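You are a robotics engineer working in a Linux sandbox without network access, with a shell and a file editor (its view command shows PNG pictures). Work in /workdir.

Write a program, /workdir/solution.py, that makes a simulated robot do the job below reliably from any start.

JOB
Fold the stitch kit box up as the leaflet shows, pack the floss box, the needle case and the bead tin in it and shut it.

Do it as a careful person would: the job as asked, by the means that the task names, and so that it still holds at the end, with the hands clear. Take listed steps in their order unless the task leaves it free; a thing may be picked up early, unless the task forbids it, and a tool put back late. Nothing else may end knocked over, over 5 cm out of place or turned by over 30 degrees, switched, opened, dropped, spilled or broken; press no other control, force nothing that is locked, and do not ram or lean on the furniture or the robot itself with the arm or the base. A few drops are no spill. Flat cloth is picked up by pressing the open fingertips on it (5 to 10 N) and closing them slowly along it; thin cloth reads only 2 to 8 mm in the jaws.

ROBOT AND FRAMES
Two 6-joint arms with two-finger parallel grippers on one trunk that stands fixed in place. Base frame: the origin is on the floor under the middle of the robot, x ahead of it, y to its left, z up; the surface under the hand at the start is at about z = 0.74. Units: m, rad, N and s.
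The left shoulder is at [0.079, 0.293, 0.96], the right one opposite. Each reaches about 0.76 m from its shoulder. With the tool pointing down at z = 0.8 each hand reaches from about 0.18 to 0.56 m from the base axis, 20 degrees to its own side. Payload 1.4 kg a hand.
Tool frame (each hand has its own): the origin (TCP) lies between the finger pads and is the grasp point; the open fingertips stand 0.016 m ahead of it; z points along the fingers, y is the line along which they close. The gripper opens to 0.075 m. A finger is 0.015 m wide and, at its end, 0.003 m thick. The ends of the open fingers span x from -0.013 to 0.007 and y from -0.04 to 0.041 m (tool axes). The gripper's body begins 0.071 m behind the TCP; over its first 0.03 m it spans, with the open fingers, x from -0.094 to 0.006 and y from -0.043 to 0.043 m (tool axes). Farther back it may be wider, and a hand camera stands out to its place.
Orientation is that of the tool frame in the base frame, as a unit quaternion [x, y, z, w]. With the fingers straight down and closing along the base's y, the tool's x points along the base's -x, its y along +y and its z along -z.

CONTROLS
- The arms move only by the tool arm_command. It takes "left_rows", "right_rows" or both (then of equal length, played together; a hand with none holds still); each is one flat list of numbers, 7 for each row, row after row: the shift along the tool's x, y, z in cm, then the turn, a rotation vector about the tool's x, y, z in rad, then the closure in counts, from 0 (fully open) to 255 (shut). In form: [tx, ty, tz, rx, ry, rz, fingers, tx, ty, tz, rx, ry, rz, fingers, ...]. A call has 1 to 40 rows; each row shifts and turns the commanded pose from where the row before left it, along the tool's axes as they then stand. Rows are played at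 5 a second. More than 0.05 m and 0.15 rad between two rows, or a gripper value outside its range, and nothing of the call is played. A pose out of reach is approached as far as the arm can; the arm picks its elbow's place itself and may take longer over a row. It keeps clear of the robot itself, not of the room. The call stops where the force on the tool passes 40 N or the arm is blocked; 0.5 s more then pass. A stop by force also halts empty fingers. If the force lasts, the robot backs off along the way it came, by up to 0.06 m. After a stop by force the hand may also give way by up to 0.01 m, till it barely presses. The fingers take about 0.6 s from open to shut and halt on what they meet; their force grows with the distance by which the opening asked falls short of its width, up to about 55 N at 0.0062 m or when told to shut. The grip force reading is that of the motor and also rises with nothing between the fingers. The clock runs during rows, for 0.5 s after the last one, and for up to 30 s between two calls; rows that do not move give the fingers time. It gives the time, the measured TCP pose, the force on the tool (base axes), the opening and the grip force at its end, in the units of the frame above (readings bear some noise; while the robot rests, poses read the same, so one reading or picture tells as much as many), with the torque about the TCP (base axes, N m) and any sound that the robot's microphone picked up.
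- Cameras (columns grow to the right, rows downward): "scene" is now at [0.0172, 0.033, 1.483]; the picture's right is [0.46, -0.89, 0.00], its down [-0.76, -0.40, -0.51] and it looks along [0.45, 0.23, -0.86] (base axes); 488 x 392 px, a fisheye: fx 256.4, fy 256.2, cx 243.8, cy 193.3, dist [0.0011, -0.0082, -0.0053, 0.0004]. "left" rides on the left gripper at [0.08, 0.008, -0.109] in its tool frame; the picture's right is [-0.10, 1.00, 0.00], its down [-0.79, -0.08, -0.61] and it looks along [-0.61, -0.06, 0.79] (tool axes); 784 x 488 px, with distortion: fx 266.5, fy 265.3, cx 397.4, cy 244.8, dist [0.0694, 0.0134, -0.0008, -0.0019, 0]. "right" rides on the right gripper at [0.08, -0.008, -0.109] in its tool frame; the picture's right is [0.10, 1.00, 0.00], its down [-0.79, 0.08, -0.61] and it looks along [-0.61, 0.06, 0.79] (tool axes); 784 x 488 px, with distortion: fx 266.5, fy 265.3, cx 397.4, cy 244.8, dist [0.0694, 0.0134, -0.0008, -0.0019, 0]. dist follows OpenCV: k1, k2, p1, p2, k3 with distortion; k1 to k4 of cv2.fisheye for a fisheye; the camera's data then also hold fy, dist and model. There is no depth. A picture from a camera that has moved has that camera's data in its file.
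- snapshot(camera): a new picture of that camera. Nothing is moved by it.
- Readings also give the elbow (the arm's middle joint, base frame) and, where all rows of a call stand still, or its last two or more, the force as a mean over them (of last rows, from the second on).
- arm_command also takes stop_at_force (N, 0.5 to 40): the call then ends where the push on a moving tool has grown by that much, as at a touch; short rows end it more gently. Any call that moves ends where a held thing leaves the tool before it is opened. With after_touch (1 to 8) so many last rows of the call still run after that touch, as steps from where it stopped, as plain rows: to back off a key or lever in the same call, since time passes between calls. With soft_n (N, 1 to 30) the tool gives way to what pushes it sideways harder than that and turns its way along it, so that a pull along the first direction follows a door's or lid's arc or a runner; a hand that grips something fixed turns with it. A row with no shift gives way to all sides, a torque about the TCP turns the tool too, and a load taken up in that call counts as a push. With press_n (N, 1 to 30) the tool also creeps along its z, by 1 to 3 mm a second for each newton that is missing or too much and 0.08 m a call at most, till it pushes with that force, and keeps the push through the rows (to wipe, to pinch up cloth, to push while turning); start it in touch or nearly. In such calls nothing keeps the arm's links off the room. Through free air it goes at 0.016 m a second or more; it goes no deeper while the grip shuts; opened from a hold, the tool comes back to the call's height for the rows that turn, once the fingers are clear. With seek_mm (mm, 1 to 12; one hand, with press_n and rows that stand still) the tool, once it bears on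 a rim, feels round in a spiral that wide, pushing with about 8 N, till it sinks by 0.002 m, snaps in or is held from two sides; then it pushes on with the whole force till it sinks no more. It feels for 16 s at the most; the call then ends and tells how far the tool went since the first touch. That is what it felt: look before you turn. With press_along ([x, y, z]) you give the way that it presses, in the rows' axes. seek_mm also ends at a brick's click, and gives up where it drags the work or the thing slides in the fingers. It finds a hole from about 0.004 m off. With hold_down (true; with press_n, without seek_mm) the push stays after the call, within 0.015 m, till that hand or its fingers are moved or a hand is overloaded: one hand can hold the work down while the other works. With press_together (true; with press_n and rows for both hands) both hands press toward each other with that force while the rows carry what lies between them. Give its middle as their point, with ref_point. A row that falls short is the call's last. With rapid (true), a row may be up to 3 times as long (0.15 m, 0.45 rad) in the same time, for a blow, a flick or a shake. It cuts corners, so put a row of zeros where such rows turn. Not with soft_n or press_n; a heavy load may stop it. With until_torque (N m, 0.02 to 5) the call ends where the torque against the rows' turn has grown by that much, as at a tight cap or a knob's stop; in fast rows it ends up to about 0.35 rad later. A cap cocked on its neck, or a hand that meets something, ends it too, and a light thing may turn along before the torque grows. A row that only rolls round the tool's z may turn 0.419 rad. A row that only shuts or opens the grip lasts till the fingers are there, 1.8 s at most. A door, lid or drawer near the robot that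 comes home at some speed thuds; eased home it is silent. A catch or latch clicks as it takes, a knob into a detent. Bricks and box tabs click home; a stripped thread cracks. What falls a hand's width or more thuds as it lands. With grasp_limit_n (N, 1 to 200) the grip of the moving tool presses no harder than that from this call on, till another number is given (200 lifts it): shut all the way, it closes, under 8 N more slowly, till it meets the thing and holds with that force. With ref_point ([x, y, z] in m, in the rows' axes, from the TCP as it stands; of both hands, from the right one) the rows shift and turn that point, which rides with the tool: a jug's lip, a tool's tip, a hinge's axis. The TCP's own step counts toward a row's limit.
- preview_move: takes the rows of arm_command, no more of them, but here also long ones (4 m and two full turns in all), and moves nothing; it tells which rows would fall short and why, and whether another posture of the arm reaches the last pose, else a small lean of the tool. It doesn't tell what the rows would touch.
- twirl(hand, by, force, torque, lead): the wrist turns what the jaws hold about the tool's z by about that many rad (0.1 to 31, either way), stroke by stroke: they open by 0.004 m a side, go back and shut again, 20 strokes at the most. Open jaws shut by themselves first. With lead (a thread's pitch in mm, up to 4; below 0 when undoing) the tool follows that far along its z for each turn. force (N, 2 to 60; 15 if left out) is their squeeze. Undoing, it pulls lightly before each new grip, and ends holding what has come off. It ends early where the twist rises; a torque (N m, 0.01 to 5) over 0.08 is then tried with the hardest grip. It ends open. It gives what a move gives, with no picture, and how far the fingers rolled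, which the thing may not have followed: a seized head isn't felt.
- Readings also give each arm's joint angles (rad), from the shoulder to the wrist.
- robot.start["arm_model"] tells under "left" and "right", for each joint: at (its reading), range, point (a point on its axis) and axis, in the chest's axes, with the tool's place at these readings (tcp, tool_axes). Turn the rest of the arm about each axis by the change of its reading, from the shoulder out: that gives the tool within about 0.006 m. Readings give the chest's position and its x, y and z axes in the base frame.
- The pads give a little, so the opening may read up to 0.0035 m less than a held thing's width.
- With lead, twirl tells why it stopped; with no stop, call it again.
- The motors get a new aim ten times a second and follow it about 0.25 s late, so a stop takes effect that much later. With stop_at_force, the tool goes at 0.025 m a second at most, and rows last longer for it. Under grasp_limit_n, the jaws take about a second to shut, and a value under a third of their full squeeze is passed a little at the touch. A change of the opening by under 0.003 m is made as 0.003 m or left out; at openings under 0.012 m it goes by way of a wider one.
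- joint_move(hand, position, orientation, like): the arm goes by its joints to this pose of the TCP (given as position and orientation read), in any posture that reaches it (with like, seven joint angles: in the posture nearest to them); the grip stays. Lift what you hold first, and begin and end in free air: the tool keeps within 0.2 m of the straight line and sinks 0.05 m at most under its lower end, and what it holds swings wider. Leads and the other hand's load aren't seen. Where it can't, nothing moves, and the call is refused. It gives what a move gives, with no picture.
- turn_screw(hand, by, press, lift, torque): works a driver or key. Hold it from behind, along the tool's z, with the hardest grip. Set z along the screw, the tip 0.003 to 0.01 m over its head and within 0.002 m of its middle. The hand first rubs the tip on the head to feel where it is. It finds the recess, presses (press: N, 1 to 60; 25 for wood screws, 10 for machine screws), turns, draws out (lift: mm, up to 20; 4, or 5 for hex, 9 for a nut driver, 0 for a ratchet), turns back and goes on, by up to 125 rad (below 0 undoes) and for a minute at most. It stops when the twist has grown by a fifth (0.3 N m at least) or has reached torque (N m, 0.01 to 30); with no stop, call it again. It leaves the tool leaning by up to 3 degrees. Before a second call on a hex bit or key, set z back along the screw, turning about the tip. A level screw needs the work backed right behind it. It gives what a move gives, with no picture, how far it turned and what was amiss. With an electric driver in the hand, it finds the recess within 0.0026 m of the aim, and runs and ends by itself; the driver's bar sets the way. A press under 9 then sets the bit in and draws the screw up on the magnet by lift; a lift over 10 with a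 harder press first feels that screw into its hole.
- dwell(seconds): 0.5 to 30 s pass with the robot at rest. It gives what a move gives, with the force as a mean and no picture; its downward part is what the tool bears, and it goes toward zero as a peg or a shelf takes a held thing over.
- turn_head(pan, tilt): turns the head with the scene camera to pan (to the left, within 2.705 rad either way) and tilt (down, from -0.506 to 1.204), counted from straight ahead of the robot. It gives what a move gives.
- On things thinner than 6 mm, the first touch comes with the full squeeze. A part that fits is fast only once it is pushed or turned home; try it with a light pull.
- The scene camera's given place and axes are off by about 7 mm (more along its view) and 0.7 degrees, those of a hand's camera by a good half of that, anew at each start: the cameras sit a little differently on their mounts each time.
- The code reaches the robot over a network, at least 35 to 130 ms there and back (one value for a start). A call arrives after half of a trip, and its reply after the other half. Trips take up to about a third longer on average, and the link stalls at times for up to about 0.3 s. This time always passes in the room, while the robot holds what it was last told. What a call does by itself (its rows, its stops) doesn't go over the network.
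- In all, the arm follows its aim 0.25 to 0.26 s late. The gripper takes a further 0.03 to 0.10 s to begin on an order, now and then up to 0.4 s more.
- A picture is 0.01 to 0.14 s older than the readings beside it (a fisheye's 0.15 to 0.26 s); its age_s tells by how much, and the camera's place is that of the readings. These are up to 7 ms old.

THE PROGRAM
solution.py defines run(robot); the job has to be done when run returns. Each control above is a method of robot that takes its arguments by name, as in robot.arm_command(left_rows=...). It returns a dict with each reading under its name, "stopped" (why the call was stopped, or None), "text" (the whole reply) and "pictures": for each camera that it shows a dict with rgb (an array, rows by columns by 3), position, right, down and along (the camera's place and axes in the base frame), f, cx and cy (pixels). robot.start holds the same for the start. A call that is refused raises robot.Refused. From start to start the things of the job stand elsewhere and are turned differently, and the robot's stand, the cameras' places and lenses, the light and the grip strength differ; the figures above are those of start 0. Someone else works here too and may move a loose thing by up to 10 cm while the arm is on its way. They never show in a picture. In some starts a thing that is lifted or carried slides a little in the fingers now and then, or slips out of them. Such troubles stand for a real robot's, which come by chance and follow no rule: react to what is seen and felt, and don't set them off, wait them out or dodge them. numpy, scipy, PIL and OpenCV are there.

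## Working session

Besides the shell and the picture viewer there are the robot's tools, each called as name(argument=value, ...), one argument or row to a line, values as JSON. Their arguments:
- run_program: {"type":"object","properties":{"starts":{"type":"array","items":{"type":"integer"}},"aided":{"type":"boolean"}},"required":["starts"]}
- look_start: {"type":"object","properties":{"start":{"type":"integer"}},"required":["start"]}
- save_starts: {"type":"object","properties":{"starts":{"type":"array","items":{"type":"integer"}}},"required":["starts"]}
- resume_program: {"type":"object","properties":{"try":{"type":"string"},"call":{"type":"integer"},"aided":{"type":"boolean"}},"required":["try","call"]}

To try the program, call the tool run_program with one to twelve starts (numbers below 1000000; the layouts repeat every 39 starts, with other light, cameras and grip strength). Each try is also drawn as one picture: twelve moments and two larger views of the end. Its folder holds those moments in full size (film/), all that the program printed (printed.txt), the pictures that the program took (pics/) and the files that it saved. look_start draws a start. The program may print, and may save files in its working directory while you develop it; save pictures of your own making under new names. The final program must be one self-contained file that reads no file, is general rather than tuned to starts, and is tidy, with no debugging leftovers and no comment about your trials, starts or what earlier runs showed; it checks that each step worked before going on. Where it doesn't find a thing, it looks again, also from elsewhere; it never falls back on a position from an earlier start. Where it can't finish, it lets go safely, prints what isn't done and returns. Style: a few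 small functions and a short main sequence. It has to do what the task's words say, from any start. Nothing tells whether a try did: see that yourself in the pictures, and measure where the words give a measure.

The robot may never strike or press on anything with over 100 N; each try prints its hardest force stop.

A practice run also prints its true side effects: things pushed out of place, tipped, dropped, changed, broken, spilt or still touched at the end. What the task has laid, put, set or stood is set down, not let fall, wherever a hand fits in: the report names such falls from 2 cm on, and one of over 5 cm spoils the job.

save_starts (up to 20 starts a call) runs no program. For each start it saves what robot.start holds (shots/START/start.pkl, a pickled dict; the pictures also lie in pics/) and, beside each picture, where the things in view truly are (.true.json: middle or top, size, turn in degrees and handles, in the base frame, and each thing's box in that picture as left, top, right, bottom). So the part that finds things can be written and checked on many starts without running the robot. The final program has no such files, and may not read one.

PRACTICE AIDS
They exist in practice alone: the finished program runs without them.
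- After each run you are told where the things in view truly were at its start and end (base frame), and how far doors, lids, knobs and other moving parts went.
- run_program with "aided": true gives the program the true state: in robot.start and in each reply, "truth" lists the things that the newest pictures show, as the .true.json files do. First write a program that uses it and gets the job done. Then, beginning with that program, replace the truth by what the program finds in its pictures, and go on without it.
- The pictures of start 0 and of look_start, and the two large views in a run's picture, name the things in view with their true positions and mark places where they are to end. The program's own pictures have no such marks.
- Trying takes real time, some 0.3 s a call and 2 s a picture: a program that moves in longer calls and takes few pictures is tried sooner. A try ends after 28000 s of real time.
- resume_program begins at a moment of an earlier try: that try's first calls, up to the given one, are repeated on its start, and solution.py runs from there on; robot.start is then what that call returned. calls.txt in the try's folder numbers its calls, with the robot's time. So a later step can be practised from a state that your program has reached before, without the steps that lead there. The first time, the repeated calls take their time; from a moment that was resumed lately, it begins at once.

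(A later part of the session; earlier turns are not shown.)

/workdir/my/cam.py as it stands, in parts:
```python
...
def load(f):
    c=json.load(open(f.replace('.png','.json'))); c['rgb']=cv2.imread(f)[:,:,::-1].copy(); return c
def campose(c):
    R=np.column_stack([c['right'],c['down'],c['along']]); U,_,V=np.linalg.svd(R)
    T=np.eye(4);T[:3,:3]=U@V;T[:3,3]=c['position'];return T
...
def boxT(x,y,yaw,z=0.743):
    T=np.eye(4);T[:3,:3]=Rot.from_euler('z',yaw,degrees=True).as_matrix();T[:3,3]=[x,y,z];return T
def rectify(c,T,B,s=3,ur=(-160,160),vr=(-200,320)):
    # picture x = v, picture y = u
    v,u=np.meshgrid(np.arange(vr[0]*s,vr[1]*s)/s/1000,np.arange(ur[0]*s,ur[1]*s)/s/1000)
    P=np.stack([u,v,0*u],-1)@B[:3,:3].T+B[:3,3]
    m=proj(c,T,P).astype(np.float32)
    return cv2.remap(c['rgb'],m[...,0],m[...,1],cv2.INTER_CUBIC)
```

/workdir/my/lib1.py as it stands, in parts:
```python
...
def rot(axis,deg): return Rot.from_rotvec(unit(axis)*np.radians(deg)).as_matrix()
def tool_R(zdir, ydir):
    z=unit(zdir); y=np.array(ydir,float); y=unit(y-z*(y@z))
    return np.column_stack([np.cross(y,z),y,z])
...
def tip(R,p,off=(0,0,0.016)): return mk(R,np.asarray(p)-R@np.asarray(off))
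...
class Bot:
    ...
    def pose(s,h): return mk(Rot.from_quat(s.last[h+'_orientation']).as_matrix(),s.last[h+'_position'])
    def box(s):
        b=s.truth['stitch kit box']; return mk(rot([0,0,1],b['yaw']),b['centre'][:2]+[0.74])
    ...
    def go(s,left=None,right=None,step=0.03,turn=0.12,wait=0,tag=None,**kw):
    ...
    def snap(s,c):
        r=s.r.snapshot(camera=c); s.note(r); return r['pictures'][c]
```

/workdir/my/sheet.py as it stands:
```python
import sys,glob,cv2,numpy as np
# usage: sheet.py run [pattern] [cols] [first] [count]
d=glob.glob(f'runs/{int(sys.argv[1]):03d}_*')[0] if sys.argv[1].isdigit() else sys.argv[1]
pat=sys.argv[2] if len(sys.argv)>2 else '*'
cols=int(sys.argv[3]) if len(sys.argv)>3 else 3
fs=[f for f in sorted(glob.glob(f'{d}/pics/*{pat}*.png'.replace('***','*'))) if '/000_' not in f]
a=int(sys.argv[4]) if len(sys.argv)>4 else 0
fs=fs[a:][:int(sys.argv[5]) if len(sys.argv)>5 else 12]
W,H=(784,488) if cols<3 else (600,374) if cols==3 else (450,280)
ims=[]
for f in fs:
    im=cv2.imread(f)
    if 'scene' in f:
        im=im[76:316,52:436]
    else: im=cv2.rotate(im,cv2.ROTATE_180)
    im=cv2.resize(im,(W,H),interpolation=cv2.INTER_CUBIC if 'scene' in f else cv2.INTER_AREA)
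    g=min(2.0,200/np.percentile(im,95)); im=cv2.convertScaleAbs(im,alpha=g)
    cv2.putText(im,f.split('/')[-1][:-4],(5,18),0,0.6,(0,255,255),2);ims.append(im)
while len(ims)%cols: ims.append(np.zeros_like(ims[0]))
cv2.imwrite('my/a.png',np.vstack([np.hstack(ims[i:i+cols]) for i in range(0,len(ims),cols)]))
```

View /workdir/my/a.png

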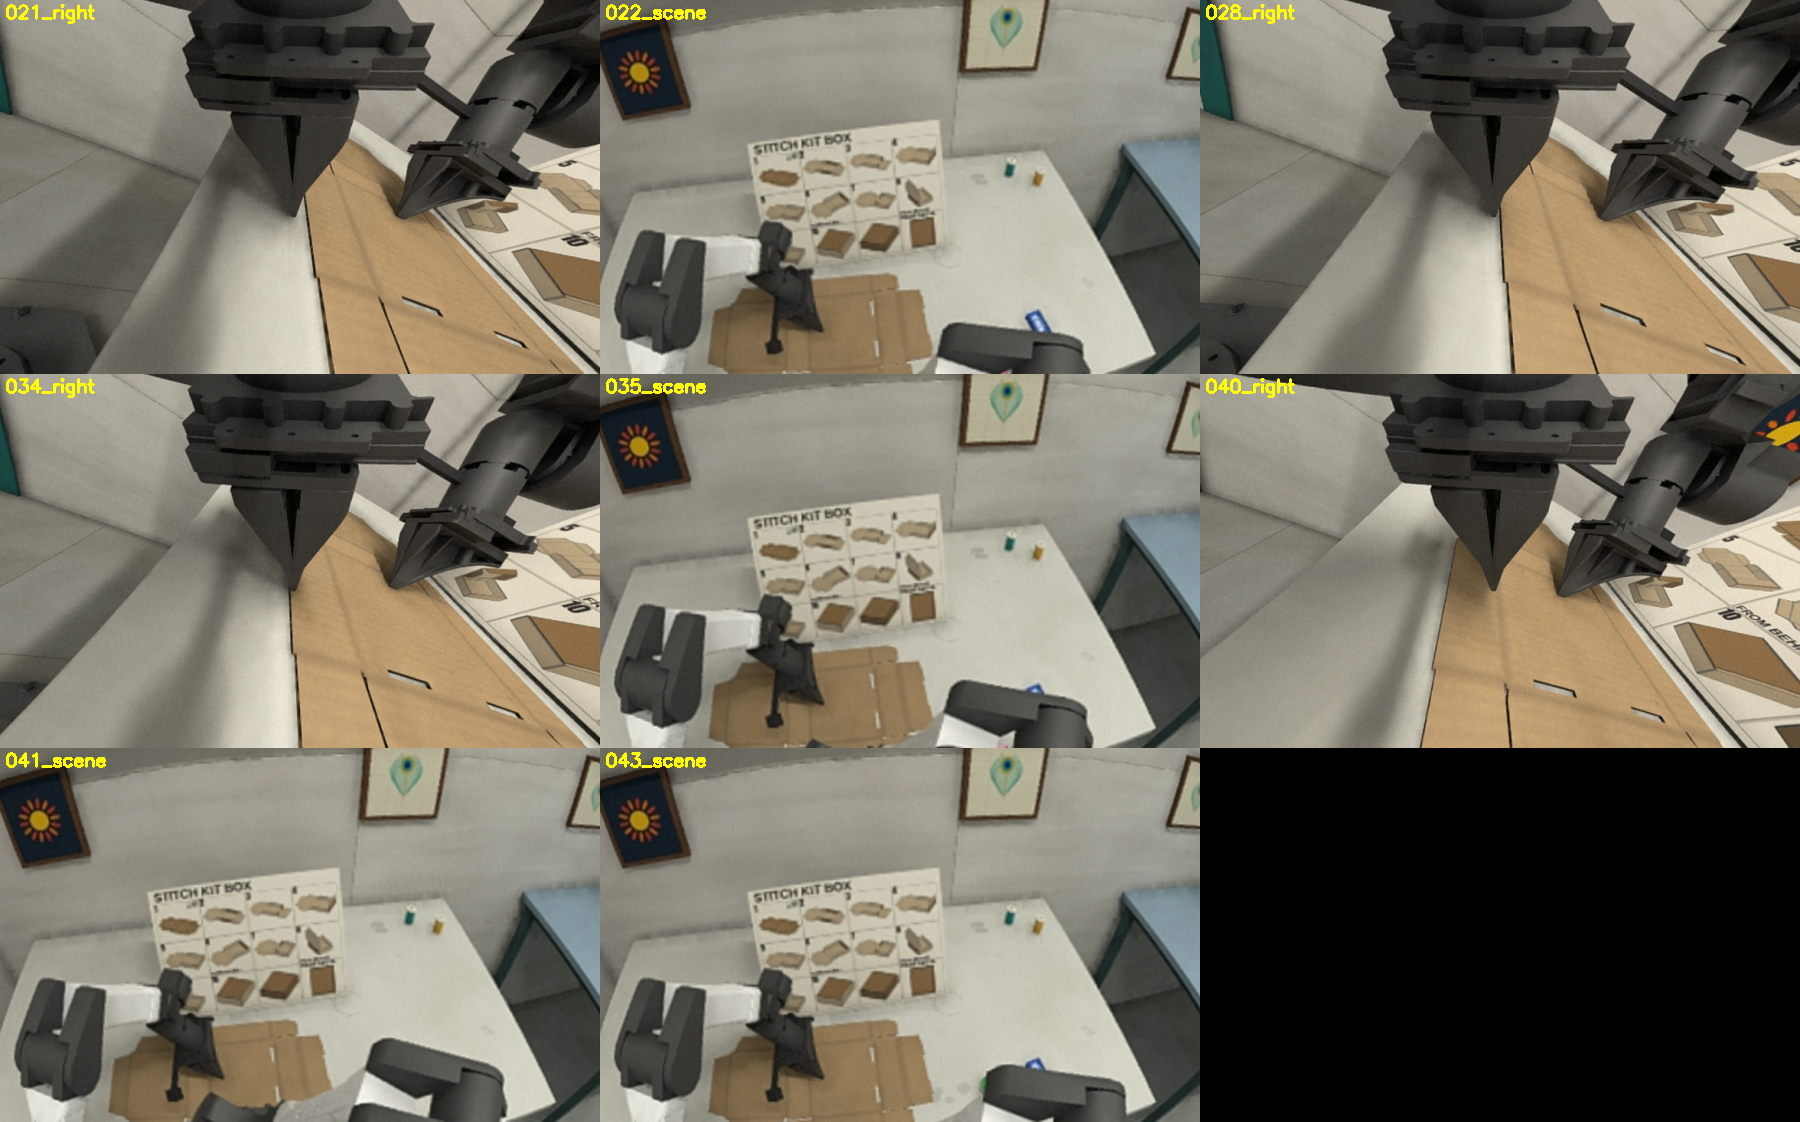

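```bash
cd /workdir; cat > my/kin.py <<'E'
import numpy as np, pickle
from scipy.spatial.transform import Rotation as Rot
IDX=[0,1,3,4,5,6]
def rodr(a,t):
    K=np.array([[0,-a[2],a[1]],[a[2],0,-a[0]],[-a[1],a[0],0]]);return np.eye(3)+np.sin(t)*K+(1-np.cos(t))*K@K
class Arm:
    def __init__(s,m):
        s.at=np.array(m['at'])[IDX];s.lim=np.array(m['range'])[IDX];s.pt=np.array(m['point'])[IDX]+[0,0,0.96]
        s.ax=np.array(m['axis'])[IDX];s.ax/=np.linalg.norm(s.ax,axis=1)[:,None]
        s.T=np.eye(4);U,_,V=np.linalg.svd(np.array(m['tool_axes']).T);s.T[:3,:3]=U@V;s.T[:3,3]=np.array(m['tcp'])+[0,0,0.96]
    def fk(s,q):
        A=np.eye(4);P=[];X=[]
        for i in range(6):
            P.append(A[:3,:3]@s.pt[i]+A[:3,3]);X.append(A[:3,:3]@s.ax[i])
            D=np.eye(4);D[:3,:3]=rodr(s.ax[i],q[i]-s.at[i]);D[:3,3]=s.pt[i]-D[:3,:3]@s.pt[i];A=A@D
        T=A@s.T;P=np.array(P);X=np.array(X)
        return T,np.vstack([np.cross(X,T[:3,3]-P).T,X.T]),P
    def ik(s,T,q=None):
        q=np.array([0.5,0.9,1.1,0.6,1.57,0]) if q is None else q.copy()
        for i in range(40):
            A,J,_=s.fk(q);e=np.r_[T[:3,3]-A[:3,3],Rot.from_matrix(T[:3,:3]@A[:3,:3].T).as_rotvec()*0.2];J=J*np.array([1,1,1,.2,.2,.2])[:,None]
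            if np.linalg.norm(e)<1e-4:break
            d=J.T@np.linalg.solve(J@J.T+1e-4*np.eye(6),e);q=np.clip(q+d/max(1,abs(d).max()/0.4),s.lim[:,0],s.lim[:,1])
        return q,np.linalg.norm(e),np.minimum(q-s.lim[:,0],s.lim[:,1]-q).min()
d=pickle.load(open('/workdir/shots/0/start.pkl','rb'))
ARM={h:Arm(d['arm_model'][h]) for h in('left','right')}
E
cat > my/t3.py <<'E'
import sys;sys.path.insert(0,'my')
from kin import *;from lib1 import *
A=ARM['right']
print(A.fk(np.array([0.73,0.225,1.438,1.478,1.564,0.728]))[0].round(3).tolist())
D=tool_R([0,0,-1],[0,1,0])
for name,R in [('down',D),('down roll+90',rot([0,0,1],90)@D),('down roll 45',rot([0,0,1],45)@D),('down roll 135',rot([0,0,1],135)@D),('down roll-90',rot([0,0,1],-90)@D),('+y 45',rot([1,0,0],45)@D),('+x 45',rot([0,1,0],-45)@rot([0,0,1],90)@D),('-x 30',rot([0,1,0],30)@rot([0,0,1],90)@D),('-y 30',rot([1,0,0],-30)@D)]:
    print(name)
    for x in np.arange(0.7,0.19,-0.05):
        s=f'{x:.2f} '
        for y in np.arange(0.4,-0.41,-0.05):
            q,e,m=A.ik(tip(R,[x,y,0.745]))
            s+=' .' if e>1e-3 else f' {min(9,int(m*10))}'
            if abs(y)<1e-6:s+='|'
        print(s)
E
python3 my/t3.py
cat > my/t4.py <<'E'
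import sys;sys.path.insert(0,'my')
from cam import *
out=[]
for i in [5,12,15,24,28,22,2,8]:
    c=load(f'shots/{i}/pics/000_scene.png')
    im=rectify(c,campose(c),boxT(0,0,0,0.74),s=0.4,ur=(0,1100),vr=(-600,700))[::-1,::-1,::-1].copy()
    for x in range(0,1100,100):
        for y in range(-600,700,100): cv2.circle(im,(int((700-y)*.4),int((1100-x)*.4)),2,(0,0,255) if y and x!=500 else (255,0,0),-1)
    cv2.putText(im,str(i),(5,18),0,0.6,(0,255,255),2)
    out.append(im)
cv2.imwrite('my/a.png',np.vstack([np.hstack(out[i*4:i*4+4]) for i in range(2)]))
E
python3 my/t4.py
```

```text
[[-1.0, -0.002, -0.004, 0.26], [-0.002, 1.0, 0.005, -0.08], [0.004, 0.005, -1.0, 1.014], [0.0, 0.0, 0.0, 1.0]]
down
0.70  . . . . . . . . .| . . . . . . . .
0.65  . . . . . . . . .| . . . . . . . .
0.60  . . . . . . . . .| . . . . . . . .
0.55  . . . . . . . . .| . . . . . 1 . .
0.50  . . . . . . . . .| . 3 4 5 5 5 5 5
0.45  . . . . . . . . 2| 4 5 6 7 7 7 7 7
0.40  . . . . . . . 3 5| 6 7 8 8 8 8 8 8
0.35  . . . . . . 3 5 7| 8 8 9 9 9 9 9 9
0.30  . . . . . 2 5 7 8| 9 9 9 8 7 7 7 8
0.25  . . . . . 4 6 7 9| 9 8 7 6 5 5 5 6
0.20  . . . . 2 5 7 8 9| 8 7 5 4 3 3 3 4
down roll+90
0.70  . . . . . . . . .| . . . . . . . .
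0.65  . . . . . . . . .| . . . . . . . .
0.60  . . . . . . . . .| . . . . . . . .
0.55  . . . . . . . . .| . . 2 4 5 5 4 3
0.50  . . . . . . . . .| 2 4 5 6 6 5 4 3
0.45  . . . . . . . . 3| 5 6 7 8 7 6 4 3
0.40  . . . . . . . 3 5| 7 8 8 8 7 6 4 3
0.35  . . . . . . 2 5 7| 8 9 9 9 8 6 4 2
0.30  . . . . . . 4 6 8| 9 9 8 7 6 5 4 2
0.25  . . . . . 2 5 7 8| 9 8 7 5 4 3 3 2
0.20  . . . . . 4 6 8 9| 9 7 5 4 2 1 1 1
down roll 45
0.70  . . . . . . . . .| . . . . . . . .
0.65  . . . . . . . . .| . . . . . . . .
0.60  . . . . . . . . .| . . . . . . . .
0.55  . . . . . . . . .| . . . . 2 3 3 3
0.50  . . . . . . . . .| . 3 4 5 5 6 6 6
0.45  . . . . . . . . 1| 4 5 6 7 7 7 7 7
0.40  . . . . . . . 2 5| 6 7 8 8 9 9 9 9
0.35  . . . . . . . 5 6| 7 8 9 9 9 9 9 9
0.30  . . . . . . 4 6 7| 8 9 9 8 7 7 7 7
0.25  . . . . . 2 5 7 8| 9 9 7 6 5 4 4 5
0.20  . . . . . 4 6 8 9| 9 7 6 4 3 2 2 3
down roll 135
0.70  . . . . . . . . .| . . . . . . . .
0.65  . . . . . . . . .| . . . . . . . .
0.60  . . . . . . . . .| . . . . . . . .
0.55  . . . . . . . . .| . 1 0 . . . . .
0.50  . . . . . . . . 3| 3 2 1 0 . . . .
0.45  . . . . . . . 3 4| 3 2 1 0 . . . .
0.40  . . . . . . 2 5 5| 4 3 2 1 . . . .
0.35  . . . . . . 4 6 6| 5 4 3 1 0 . . .
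0.30  . . . . . 3 5 7 7| 6 5 4 2 0 . . .
0.25  . . . . . 4 6 8 8| 7 6 5 3 1 . . .
0.20  . . . . . 5 7 8 9| 8 6 4 2 1 . . .
down roll-90
0.70  . . . . . . . . .| . . . . . . . .
0.65  . . . . . . . . .| . . . . . . . .
0.60  . . . . . . . . .| . . . . . . . .
0.55  . . . . . . . . .| 0 1 2 3 4 5 5 4
0.50  . . . . . . . . .| 0 1 2 3 4 5 6 6
0.45  . . . . . . . . .| 0 1 2 3 4 6 7 8
0.40  . . . . . . . . .| . 0 1 3 4 6 7 8
0.35  . . . . . . . . .| . . 1 2 4 6 8 9
0.30  . . . . . . . . .| . . 0 2 4 5 6 7
0.25  . . . . . . . . .| . . . 2 3 3 4 5
0.20  . . . . . . . . .| . . . 1 1 1 2 4
+y 45
0.70  . . . . . . . . .| . . . . . . . .
0.65  . . . . . . . . .| . . . . . . . .
0.60  . . . . . . . . .| . . . . . . . .
0.55  . . . . . . . . .| 4 5 4 . . . . .
0.50  . . . . . . 6 7 8| 7 7 7 6 4 2 . .
0.45  . . . . 4 7 8 8 8| 7 7 7 7 6 4 2 0
0.40  . . . 5 8 9 9 8 8| 7 7 7 7 7 6 4 2
0.35  . . 4 8 9 9 9 9 8| 8 7 7 7 7 7 5 3
0.30  . . 7 9 9 9 9 9 8| 7 7 7 7 7 7 6 4
0.25  . 6 8 8 9 9 8 7 6| 5 4 5 5 6 8 6 5
0.20  . 7 7 7 8 8 7 5 4| 3 2 2 3 5 6 7 5
+x 45
0.70  . . . . . . . . .| . 6 7 6 6 5 4 4
0.65  . . . . . . . . 5| 7 8 7 7 6 5 4 4
0.60  . . . . . . . 5 8| 9 8 8 7 6 5 4 3
0.55  . . . . . . 4 8 9| 9 9 8 7 6 5 4 3
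0.50  . . . . . . 7 9 9| 9 9 9 7 6 5 4 3
0.45  . . . . . 5 8 9 9| 9 8 7 6 5 4 4 3
0.40  . . . . . 7 8 8 8| 9 7 5 4 3 2 2 2
0.35  . . . . . 7 8 8 8| 8 6 4 2 1 0 0 0
0.30  . . . . . 7 7 7 7| 7 5 3 1 0 . . .
0.25  . . . . . 7 7 7 7| 7 5 3 1 . . . .
0.20  . . . . . 6 7 7 7| 7 5 3 1 . . . .
-x 30
0.70  . . . . . . . . .| . . . . . . . .
0.65  . . . . . . . . .| . . . . . . . .
0.60  . . . . . . . . .| . . . . . . . .
0.55  . . . . . . . . .| . . . . . . . .
0.50  . . . . . . . . .| . . . . . . . .
0.45  . . . . . . . . .| . . . . . . . .
0.40  . . . . . . . . .| . . 0 1 1 1 1 1
0.35  . . . . . . . . .| 0 1 2 3 3 3 3 3
0.30  . . . . . . . . 1| 2 3 4 4 4 5 4 3
0.25  . . . . . . . 1 3| 4 5 5 6 6 6 4 3
0.20  . . . . . . 1 3 5| 5 6 7 7 7 6 4 2
-y 30
0.70  . . . . . . . . .| . . . . . . . .
0.65  . . . . . . . . .| . . . . . . . .
0.60  . . . . . . . . .| . . . . . . . .
0.55  . . . . . . . . .| . . . . . . . 2
0.50  . . . . . . . . .| . . . 0 3 4 5 6
0.45  . . . . . . . . .| . . 1 3 5 6 7 8
0.40  . . . . . . . . .| . 1 3 5 6 7 8 9
0.35  . . . . . . . . .| 1 3 4 6 7 8 9 9
0.30  . . . . . . . . 0| 2 4 5 7 8 8 7 7
0.25  . . . . . . . . 1| 3 5 6 7 7 6 5 5
0.20  . . . . . . . 0 2| 4 5 6 7 6 4 3 3
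```

View /workdir/my/a.png

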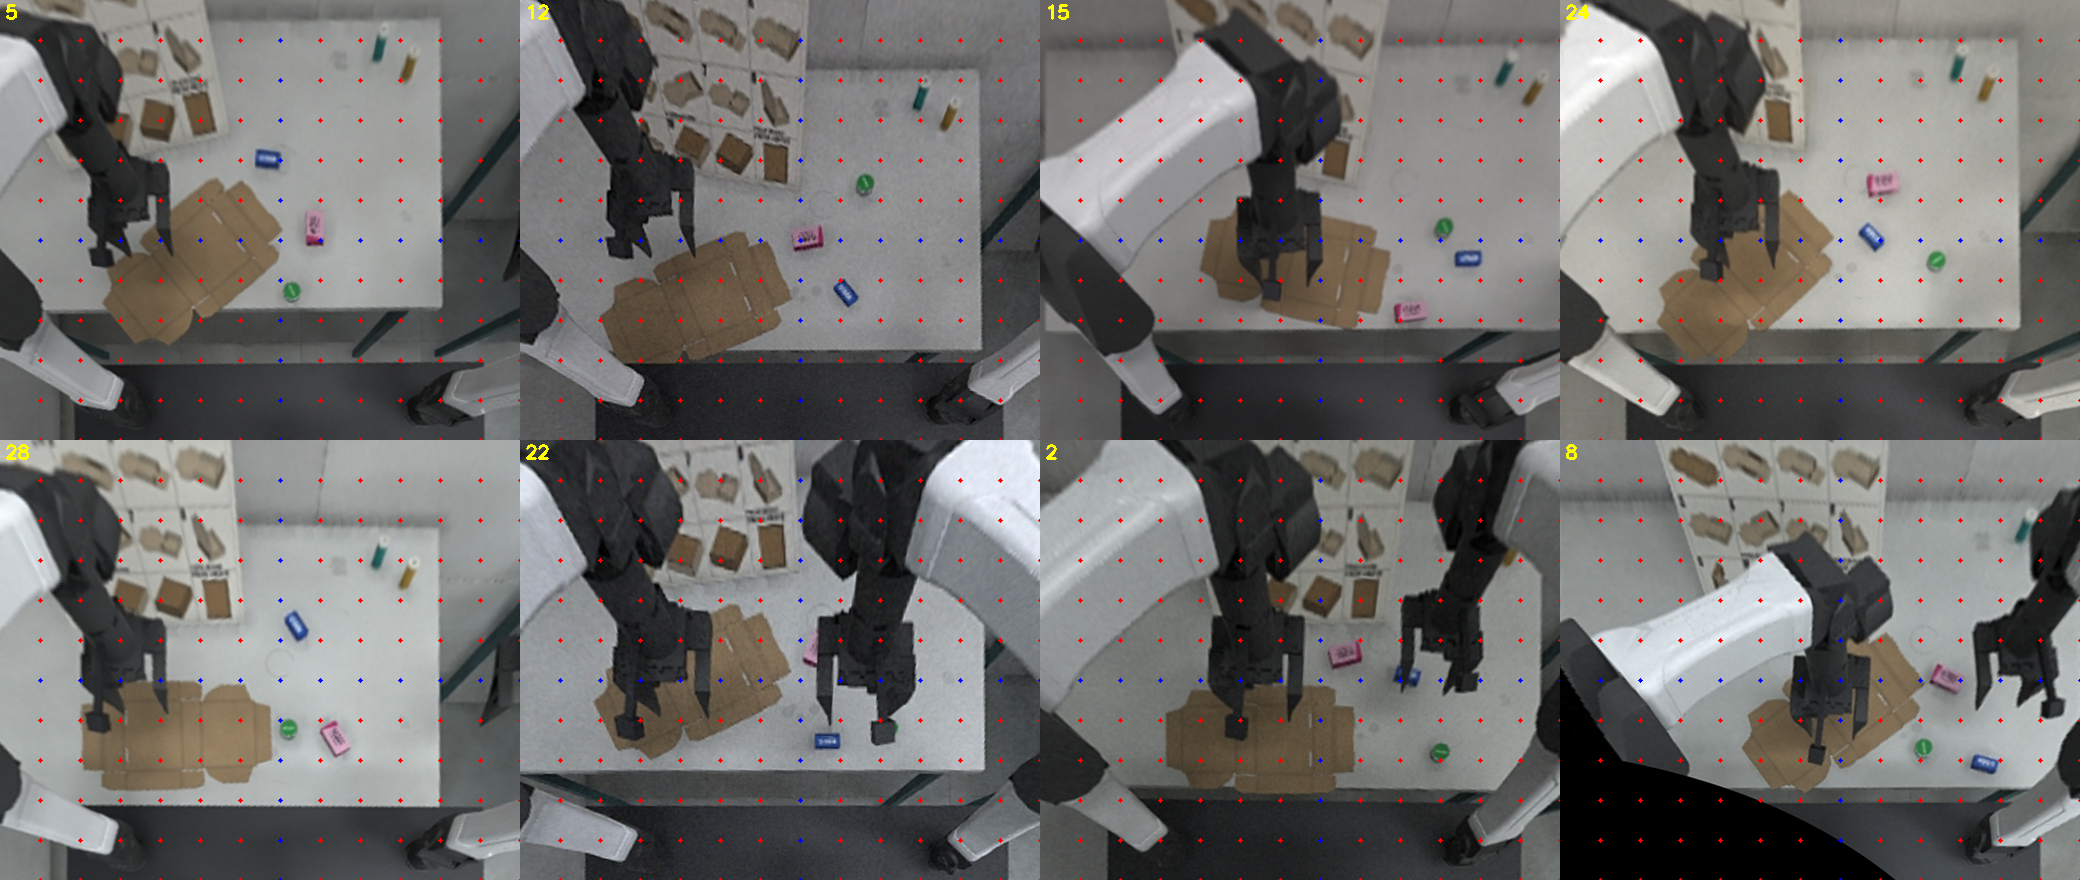

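```bash
cd /workdir; cat my/lib1.py > solution.py; cat >> solution.py <<'E'
def run(robot):
    b=Bot(robot); W=lambda u,v,z: (b.box()@[u/1000,v/1000,z/1000,1])[:3]
    D=tool_R([0,0,-1],[0,1,0])
    robot.turn_head(pan=0,tilt=1.1)
    b.go(left=(tip(D,W(20,30,60)),255),right=(tip(D,W(-150,-130,150)),0),tag='above')
    RL=rot([1,0,0],-30)@D
    b.go(left=tip(RL,W(0,40,10)));b.go(left=tip(RL,W(0,40,-35)),step=0.01,tag='hold')
    b.snap('scene')
    o=(0,0.039,0.016)
    for al in (10,30,50,65):
        print('alpha',al)
        RR=rot([0,1,0],-al)@rot([0,0,1],90)@D
        b.go(right=tip(RR,W(-150,-30,40),o))
        b.go(right=tip(RR,W(-147,-30,-2),o),step=0.01,tag='down');print((b.pose('right')@np.r_[o,1])*1000)
        B=b.box(); V=lambda u,v,z: (B@[u/1000,v/1000,z/1000,1])[:3]
        b.go(right=tip(RR,V(-120,-30,0),o),step=0.004,tag='in');print((b.pose('right')@np.r_[o,1])*1000)
        b.snap('right')
        for a in (10,20,30,45):
            b.go(right=tip(RR,V(-86.5-34*np.cos(np.radians(a)),-30,48*np.sin(np.radians(a))),o),step=0.004,tag=f'a{a}')
        b.snap('right')
        b.go(right=tip(RR,V(-160,-30,30),o),tag='back')
E
```

```text
(no output)
```

run_program(
  starts=[4],
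  aided=true,
)

```text
start 4: the program ran to its end; ended at 52 s after 45 calls; force stops 0; side effects: hw box is still touched; picture: runs/007_start4/film.png
truly, at the start (base frame, m): stitch kit box middle [0.436, 0.048, 0.741], turned -1.0 degrees; floss box middle [0.277, -0.214, 0.75], turned 67.0 degrees; stitch kit box inside top [0.436, 0.05, 0.743], turned -1.0 degrees; needle case middle [0.373, -0.355, 0.748], turned 9.0 degrees; bead tin middle [0.365, -0.244, 0.749], turned 149.0 degrees; stitch kit box left side middle [0.325, 0.05, 0.741], turned to 0.0 degrees (shut 90.0, open 0.0); stitch kit box left front ear middle [0.323, -0.047, 0.741], turned to -0.0 degrees (shut 90.0, open 0.0); stitch kit box left back ear middle [0.327, 0.145, 0.741], turned to 0.0 degrees (shut 90.0, open 0.0); stitch kit box front wall middle [0.434, -0.047, 0.741], turned to -0.0 degrees (shut 90.0, open 0.0); stitch kit box wall top middle [0.433, -0.075, 0.741], turned to -0.0 degrees (shut 90.0, open 0.0); stitch kit box inner wall middle [0.433, -0.102, 0.741], turned to 0.0 degrees (shut 90.0, open 0.0); stitch kit box back wall middle [0.437, 0.144, 0.741], turned to -0.0 degrees (shut 90.0, open 0.0); stitch kit box left lid wing middle [0.339, 0.239, 0.741], turned to 0.0 degrees (shut 90.0, open 0.0); stitch kit box right side middle [0.546, 0.046, 0.741], turned to 0.0 degrees (shut 90.0, open 0.0); stitch kit box lid middle [0.439, 0.235, 0.741], turned to -0.0 degrees (shut 90.0, open 0.0); stitch kit box right front ear middle [0.544, -0.051, 0.741], turned to -0.0 degrees (shut 90.0, open 0.0)
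truly, at the end (base frame, m): stitch kit box middle [0.456, 0.037, 0.741], turned 4.0 degrees; floss box middle [0.277, -0.214, 0.75], turned 67.0 degrees; stitch kit box inside top [0.456, 0.039, 0.743], turned 4.0 degrees; needle case middle [0.373, -0.355, 0.748], turned 9.0 degrees; bead tin middle [0.365, -0.244, 0.749], turned 149.0 degrees; stitch kit box back wall middle [0.448, 0.133, 0.742], turned to 0.1 degrees (shut 90.0, open 0.0); stitch kit box left side middle [0.345, 0.029, 0.742], turned to 0.3 degrees (shut 90.0, open 0.0); stitch kit box left front ear middle [0.353, -0.068, 0.742], turned to 0.0 degrees (shut 90.0, open 0.0); stitch kit box right back ear middle [0.558, 0.141, 0.742], turned to 0.1 degrees (shut 90.0, open 0.0); stitch kit box right side middle [0.566, 0.046, 0.742], turned to 0.2 degrees (shut 90.0, open 0.0); stitch kit box left back ear middle [0.338, 0.124, 0.742], turned to 0.2 degrees (shut 90.0, open 0.0); stitch kit box lid middle [0.441, 0.223, 0.742], turned to -0.1 degrees (shut 90.0, open 0.0); stitch kit box front wall middle [0.463, -0.058, 0.742], turned to 0.0 degrees (shut 90.0, open 0.0); stitch kit box wall top middle [0.465, -0.086, 0.742], turned to -0.0 degrees (shut 90.0, open 0.0); stitch kit box right lid wing middle [0.541, 0.234, 0.742], turned to 0.1 degrees (shut 90.0, open 0.0); stitch kit box left lid wing middle [0.341, 0.218, 0.742], turned to 0.1 degrees (shut 90.0, open 0.0)
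truly, parts that move: stitch kit box left side turns from 90 (shut) to 0 (open) degrees: 0 at the start, 0 to 1 on the way, 0.3 at the end; stitch kit box left front ear turns from 90 (shut) to 0 (open) degrees: -0 at the start, -0 to -0 on the way, 0 at the end; stitch kit box left back ear turns from 90 (shut) to 0 (open) degrees: 0 at the start, 0 to 0.2 on the way, 0.2 at the end; stitch kit box front wall turns from 90 (shut) to 0 (open) degrees: -0 at the start, -0 to 0.2 on the way, 0 at the end; stitch kit box wall top turns from 90 (shut) to 0 (open) degrees: -0 at the start, -0 to -0 on the way, -0 at the end; stitch kit box inner wall turns from 90 (shut) to 0 (open) degrees: 0 at the start, 0 to 0 on the way, -0 at the end; stitch kit box back wall turns from 90 (shut) to 0 (open) degrees: -0 at the start, -0 to 0.1 on the way, 0.1 at the end; stitch kit box left lid wing turns from 90 (shut) to 0 (open) degrees: 0 at the start, 0 to 0.1 on the way, 0.1 at the end
 t0 LS1
alpha 50
down       t=34 r:tip[325.7   8.4  32.3] e[-0.1 -2.  -4.4] F[-2.6  3.7  2.6] w75 | box [447.  39.   1.] 1 t0 LS1
[ 300.6    8.4  742.5 1000. ]
in         t=36 r:tip[345.7   7.7  32.2] e[ 6.8 -0.7 -2.4] F[-4.1 -2.   3.7] w75 | box [455.  37.   1.] 4 t0 LS1
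[ 320.3    6.8  742.6 1000. ]
a10        t=38 r:tip[346.8   5.7  32.4] e[5.7 1.1 5.6] F[-3.6  0.4 -1. ] w75 | box [456.  37.   1.] 4 t0 LS1
a20        t=39 r:tip[352.3   6.4  41.2] e[1.7 0.5 5. ] F[-0.4 -0.1 -0.5] w75 | box [456.  37.   1.] 4 t0
a30        t=40 r:tip[355.9   6.5  50.2] e[0.7 0.5 3.6] F[ 0.2  2.4 -3.7] w75 | box [456.  37.   1.] 4 t0
a45        t=41 r:tip[360.    6.1  60.1] e[2.  1.  3.6] F[ 0.8 -0.3 -1.8] w75 | box [456.  37.   1.] 4 t0
back       t=43 r:tip[313.7   6.7  57.4] e[-1.1 -0.5  2.4] F[ 1.1  3.  -2.7] w75 | box [456.  37.   1.] 4 t0
alpha 65
   >> right hand out of reach, approached as far as the arm can: row 1 (row 1: the arm would meet the robot's body; short by 0.007 m and 0.0 rad)
down       t=45 r:tip[325.7  -2.5  75.6] e[0. 0. 0.] F[0.3 0.8 0.6] w75 | box [456.  37.   1.] 4 t0
[ 308.9   -2.2  780.4 1000. ]
   >> right hand out of reach, approached as far as the arm can: row 1 (row 1: the arm would meet the robot's body; short by 0.003 m and 0.0 rad)
in         t=46 r:tip[325.7  -2.5  75.5] e[0. 0. 0.] F[0.1 0.3 1.2] w75 | box [456.  37.   1.] 4 t0
[ 308.9   -2.2  780.3 1000. ]
   >> right hand out of reach, approached as far as the arm can: row 1 (row 1: the arm would meet the robot's body; short by 0.004 m and 0.0 rad)
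a10        t=46 r:tip[325.7  -2.6  75.5] e[0. 0. 0.] F[0.5 0.3 1.3] w75 | box [456.  37.   1.] 4 t0
   >> right hand out of reach, approached as far as the arm can: row 1 (row 1: the arm would meet the robot's body; short by 0.004 m and 0.0 rad)
a20        t=47 r:tip[325.7  -2.6  75.5] e[0. 0. 0.] F[-1.1  0.1  0.8] w75 | box [456.  37.   1.] 4 t0
   >> right hand out of reach, approached as far as the arm can: row 1 (row 1: the arm would meet the robot's body; short by 0.003 m and 0.0 rad)
a30        t=48 r:tip[325.7  -2.6  75.5] e[0. 0. 0.] F[ 0.1 -0.2 -0.6] w75 | box [456.  37.   1.] 4 t0
a45        t=51 r:tip[363.1  -1.8  69.3] e[1.2 1.1 0. ] F[-1.2 -1.2  1.7] w75 | box [456.  37.   1.] 4 t0
   >> right hand out of reach, approached as far as the arm can: row 1 (row 1: the arm would meet the robot's body; short by 0.008 m and 0.0 rad)
back       t=52 r:tip[349.3  -1.6  65.5] e[0. 0. 0.] F[ 1.3  1.9 -1.1] w75 | box [456.  37.   1.] 4 t0
```

```bash
cd /workdir; head -32 runs/007_start4/printed.txt;python3 my/sheet.py 7 'right' 2 0 6
```

```text
above      t=4 l:tip[456.8  78.   63.6] e[-0.2 -0.4 -3.6] F[ 1.8 -1.5 -0.6] w0 r:tip[281.1 -81.3 150.7] e[ 2.6  2.  -0.7] F[-2.  -1.8  1.1] w75 | box [436.  48.   1.] -1 t0
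hold       t=7 l:tip[440.3  81.2  -0.4] e[ -3.7   5.8 -34. ] F[-7.3  5.7 14. ] w0 | box [438.  43.   1.] -1 t0
alpha 10
down       t=12 r:tip[329.8  16.1   9.2] e[ 0.1 -1.5 -4.5] F[0.7 1.3 4.6] w75 | box [439.  42.   1.] -1 t0
[ 291.4   16.2  742.4 1000. ]
in         t=14 r:tip[342.2  13.    7.3] e[14.   1.  -0.7] F[-5.3 -5.2  4.1] w75 | box [440.  42.   1.] -1 t0
[ 303.5   12.9  742.2 1000. ]
a10        t=16 r:tip[343.3  12.2   9.4] e[12.9  1.8  5.6] F[-1.8 -1.7  0.6] w75 | box [441.  41.   1.] 0 t0 LS1
a20        t=17 r:tip[353.5  12.   18.3] e[4.6 2.  4.8] F[-0.2 -0.1 -0.9] w75 | box [441.  41.   1.] 0 t0
a30        t=18 r:tip[356.8  15.2  25.6] e[ 3.9 -1.2  5.1] F[-2.1 -3.8  0.3] w75 | box [441.  41.   1.] 0 t0
a45        t=19 r:tip[361.4  13.8  35.3] e[4.7 0.1 5.4] F[-1.   0.5 -1.2] w75 | box [441.  41.   1.] 0 t0
back       t=20 r:tip[316.2  13.4  35.8] e[0.6 1.3 0.9] F[ 3.3  3.4 -0.6] w75 | box [441.  41.   1.] 0 t0
alpha 30
down       t=23 r:tip[327.3  12.8  21.6] e[ 0.5 -1.7 -4.1] F[-0.1  1.2  3. ] w75 | box [441.  41.   1.] 0 t0
[ 293.5   12.9  742.2 1000. ]
in         t=25 r:tip[344.7  12.2  21.2] e[ 9.8 -1.2 -1.8] F[-4.  -2.3  3.1] w75 | box [447.  39.   1.] 1 t0
[ 310.5   11.8  742.5 1000. ]
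a10        t=27 r:tip[345.1  11.9  21.7] e[ 9.4 -0.9  6. ] F[-3.4 -0.6 -0.3] w75 | box [447.  39.   1.] 1 t0
a20        t=28 r:tip[351.8  11.8  30.9] e[ 4.3 -0.8  4.9] F[ 0.9 -0.1 -0.8] w75 | box [447.  39.   1.] 1 t0 LS1
a30        t=29 r:tip[355.   11.5  37.8] e[ 3.6 -0.4  5.7] F[ 0.4 -0.4 -1.2] w75 | box [447.  39.   1.] 1 t0 LS1
a45        t=30 r:tip[361.5  11.3  48.6] e[ 2.6 -0.3  4.8] F[ 0.1  0.2 -0.8] w75 | box [447.  39.   1.] 1 t0 LS1
back       t=32 r:tip[315.1  11.6  47.7] e[-0.4 -0.6  1.8] F[1.1 2.2 1.9] w75 | box [447.  39.   1.] 1 t0 LS1
alpha 50
down       t=34 r:tip[325.7   8.4  32.3] e[-0.1 -2.  -4.4] F[-2.6  3.7  2.6] w75 | box [447.  39.   1.] 1 t0 LS1
[ 300.6    8.4  742.5 1000. ]
in         t=36 r:tip[345.7   7.7  32.2] e[ 6.8 -0.7 -2.4] F[-4.1 -2.   3.7] w75 | box [455.  37.   1.] 4 t0 LS1
[ 320.3    6.8  742.6 1000. ]
a10        t=38 r:tip[346.8   5.7  32.4] e[5.7 1.1 5.6] F[-3.6  0.4 -1. ] w75 | box [456.  37.   1.] 4 t0 LS1
a20        t=39 r:tip[352.3   6.4  41.2] e[1.7 0.5 5. ] F[-0.4 -0.1 -0.5] w75 | box [456.  37.   1.] 4 t0
a30        t=40 r:tip[355.9   6.5  50.2] e[0.7 0.5 3.6] F[ 0.2  2.4 -3.7] w75 | box [456.  37.   1.] 4 t0
a45        t=41 r:tip[360.    6.1  60.1] e[2.  1.  3.6] F[ 0.8 -0.3 -1.8] w75 | box [456.  37.   1.] 4 t0
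back       t=43 r:tip[313.7   6.7  57.4] e[-1.1 -0.5  2.4] F[ 1.1  3.  -2.7] w75 | box [456.  37.   1.] 4 t0
```

View /workdir/my/a.png

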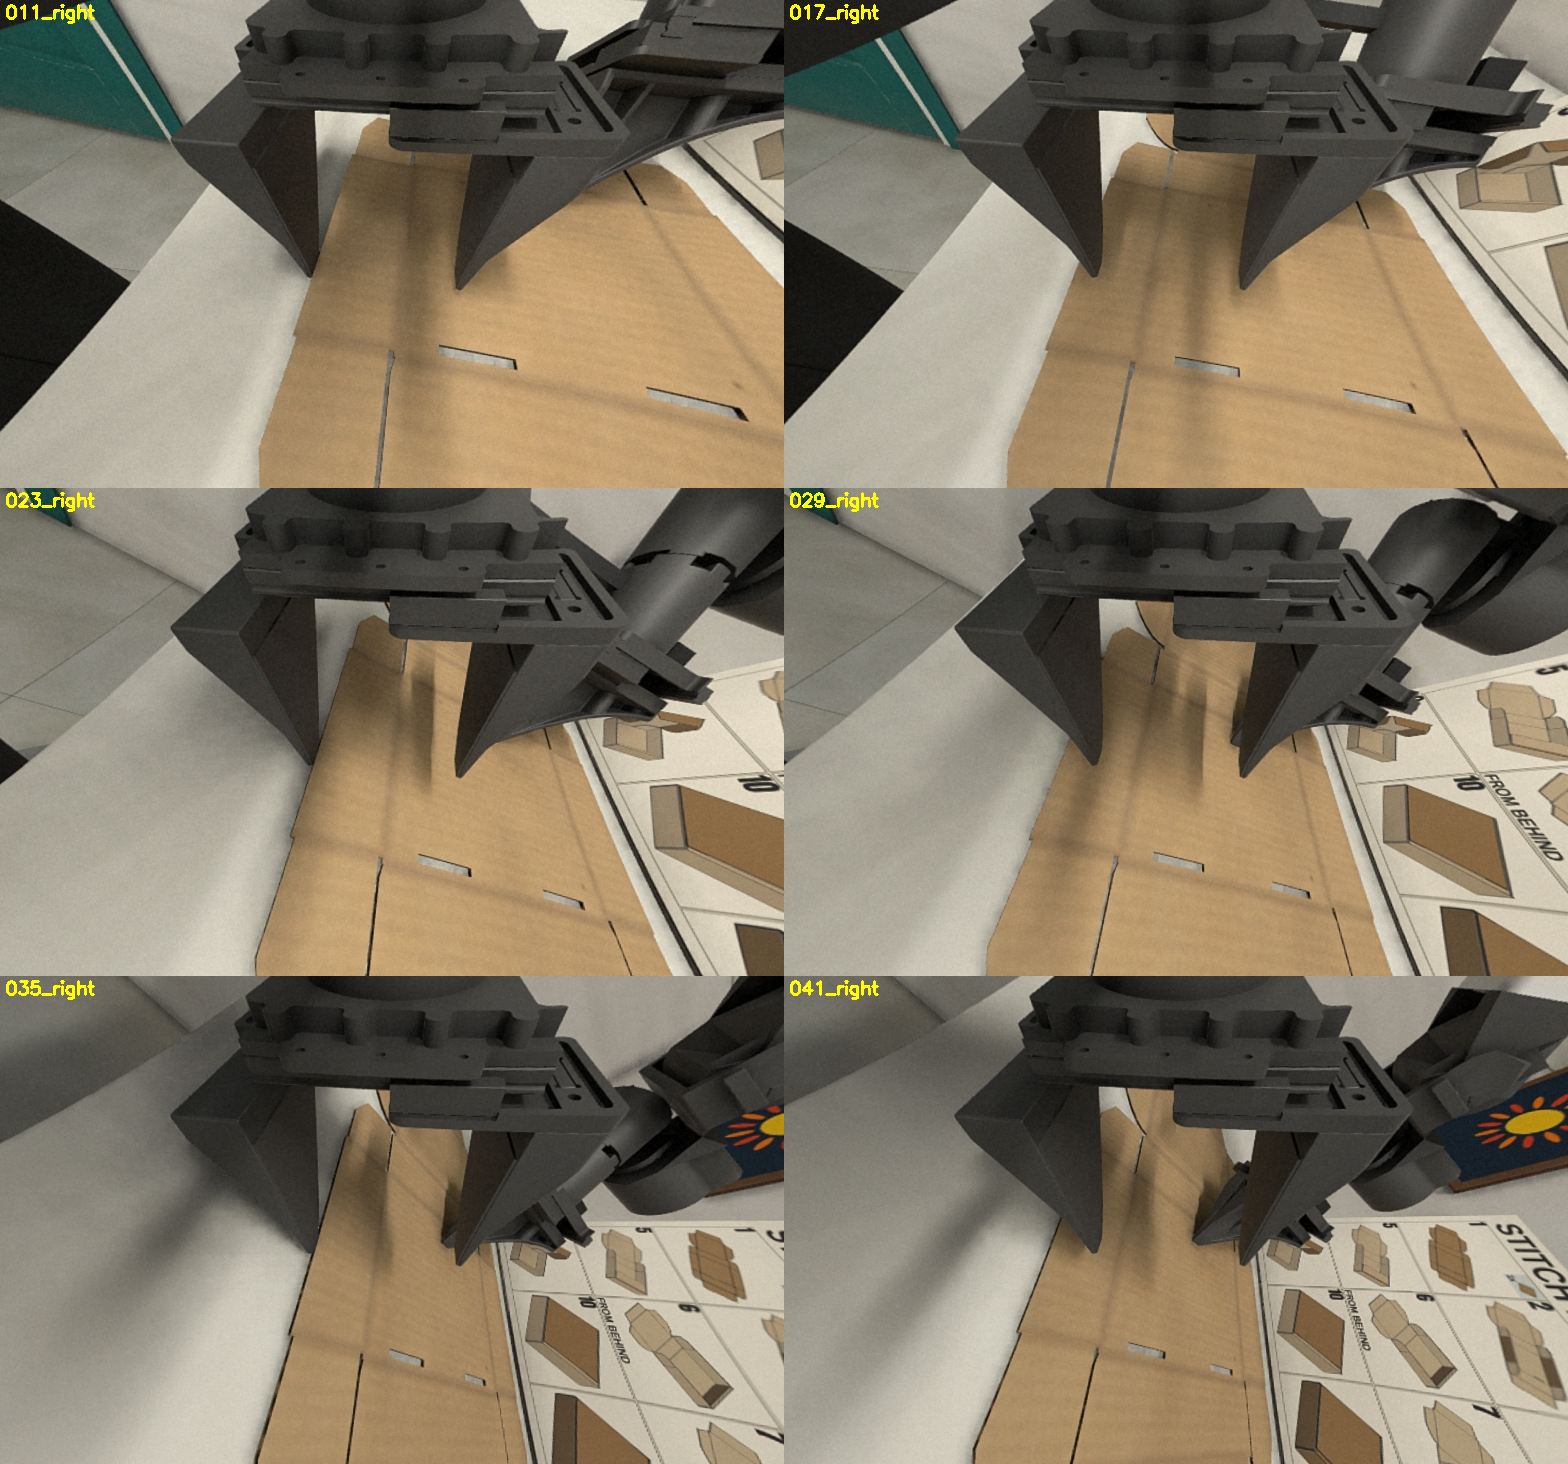

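```bash
cd /workdir; cat my/lib1.py > solution.py; cat >> solution.py <<'E'
def run(robot):
    b=Bot(robot); W=lambda u,v,z: (b.box()@[u/1000,v/1000,z/1000,1])[:3]
    D=tool_R([0,0,-1],[0,1,0])
    robot.turn_head(pan=0,tilt=1.1)
    b.go(left=(tip(D,W(20,30,60)),255),right=(tip(D,W(-150,-130,150)),0),tag='above')
    RL=rot([1,0,0],-35)@D
    b.go(left=tip(RL,W(10,10,10)));b.go(left=tip(RL,W(10,10,-10)),step=0.01);b.go(left=tip(RL,W(-5,15,-55)),step=0.01,tag='hold')
    b.snap('scene')
    o=(0,0.039,0.016)
    for al,dz,push,st in ((12,-1,22,0.03),(25,-1,22,0.03),(12,-15,32,0.03),(5,-1,22,0.03),(12,-1,22,0.003)):
        print('alpha',al,dz,push,st)
        RR=rot([0,1,0],-al)@rot([0,0,1],90)@D
        b.go(right=tip(RR,W(-150,0,40),o))
        b.go(right=tip(RR,W(-143,0,-2),o),step=0.01,tag='down');print((b.pose('right')@np.r_[o,1])*1000)
        B=b.box(); V=lambda u,v,z: (B@[u/1000,v/1000,z/1000,1])[:3]
        b.go(right=[tip(RR,V(-135+push/2,0,-1),o),tip(RR,V(-135+push,0,dz),o)],step=0.004,tag='in');print((b.pose('right')@np.r_[o,1])*1000)
        b.go(right=tip(RR,V(-135+push,0,22),o),step=st,tag='up')
        b.snap('right')
        b.go(right=tip(RR,V(-160,0,30),o),tag='back')
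E
```

```text
(no output)
```

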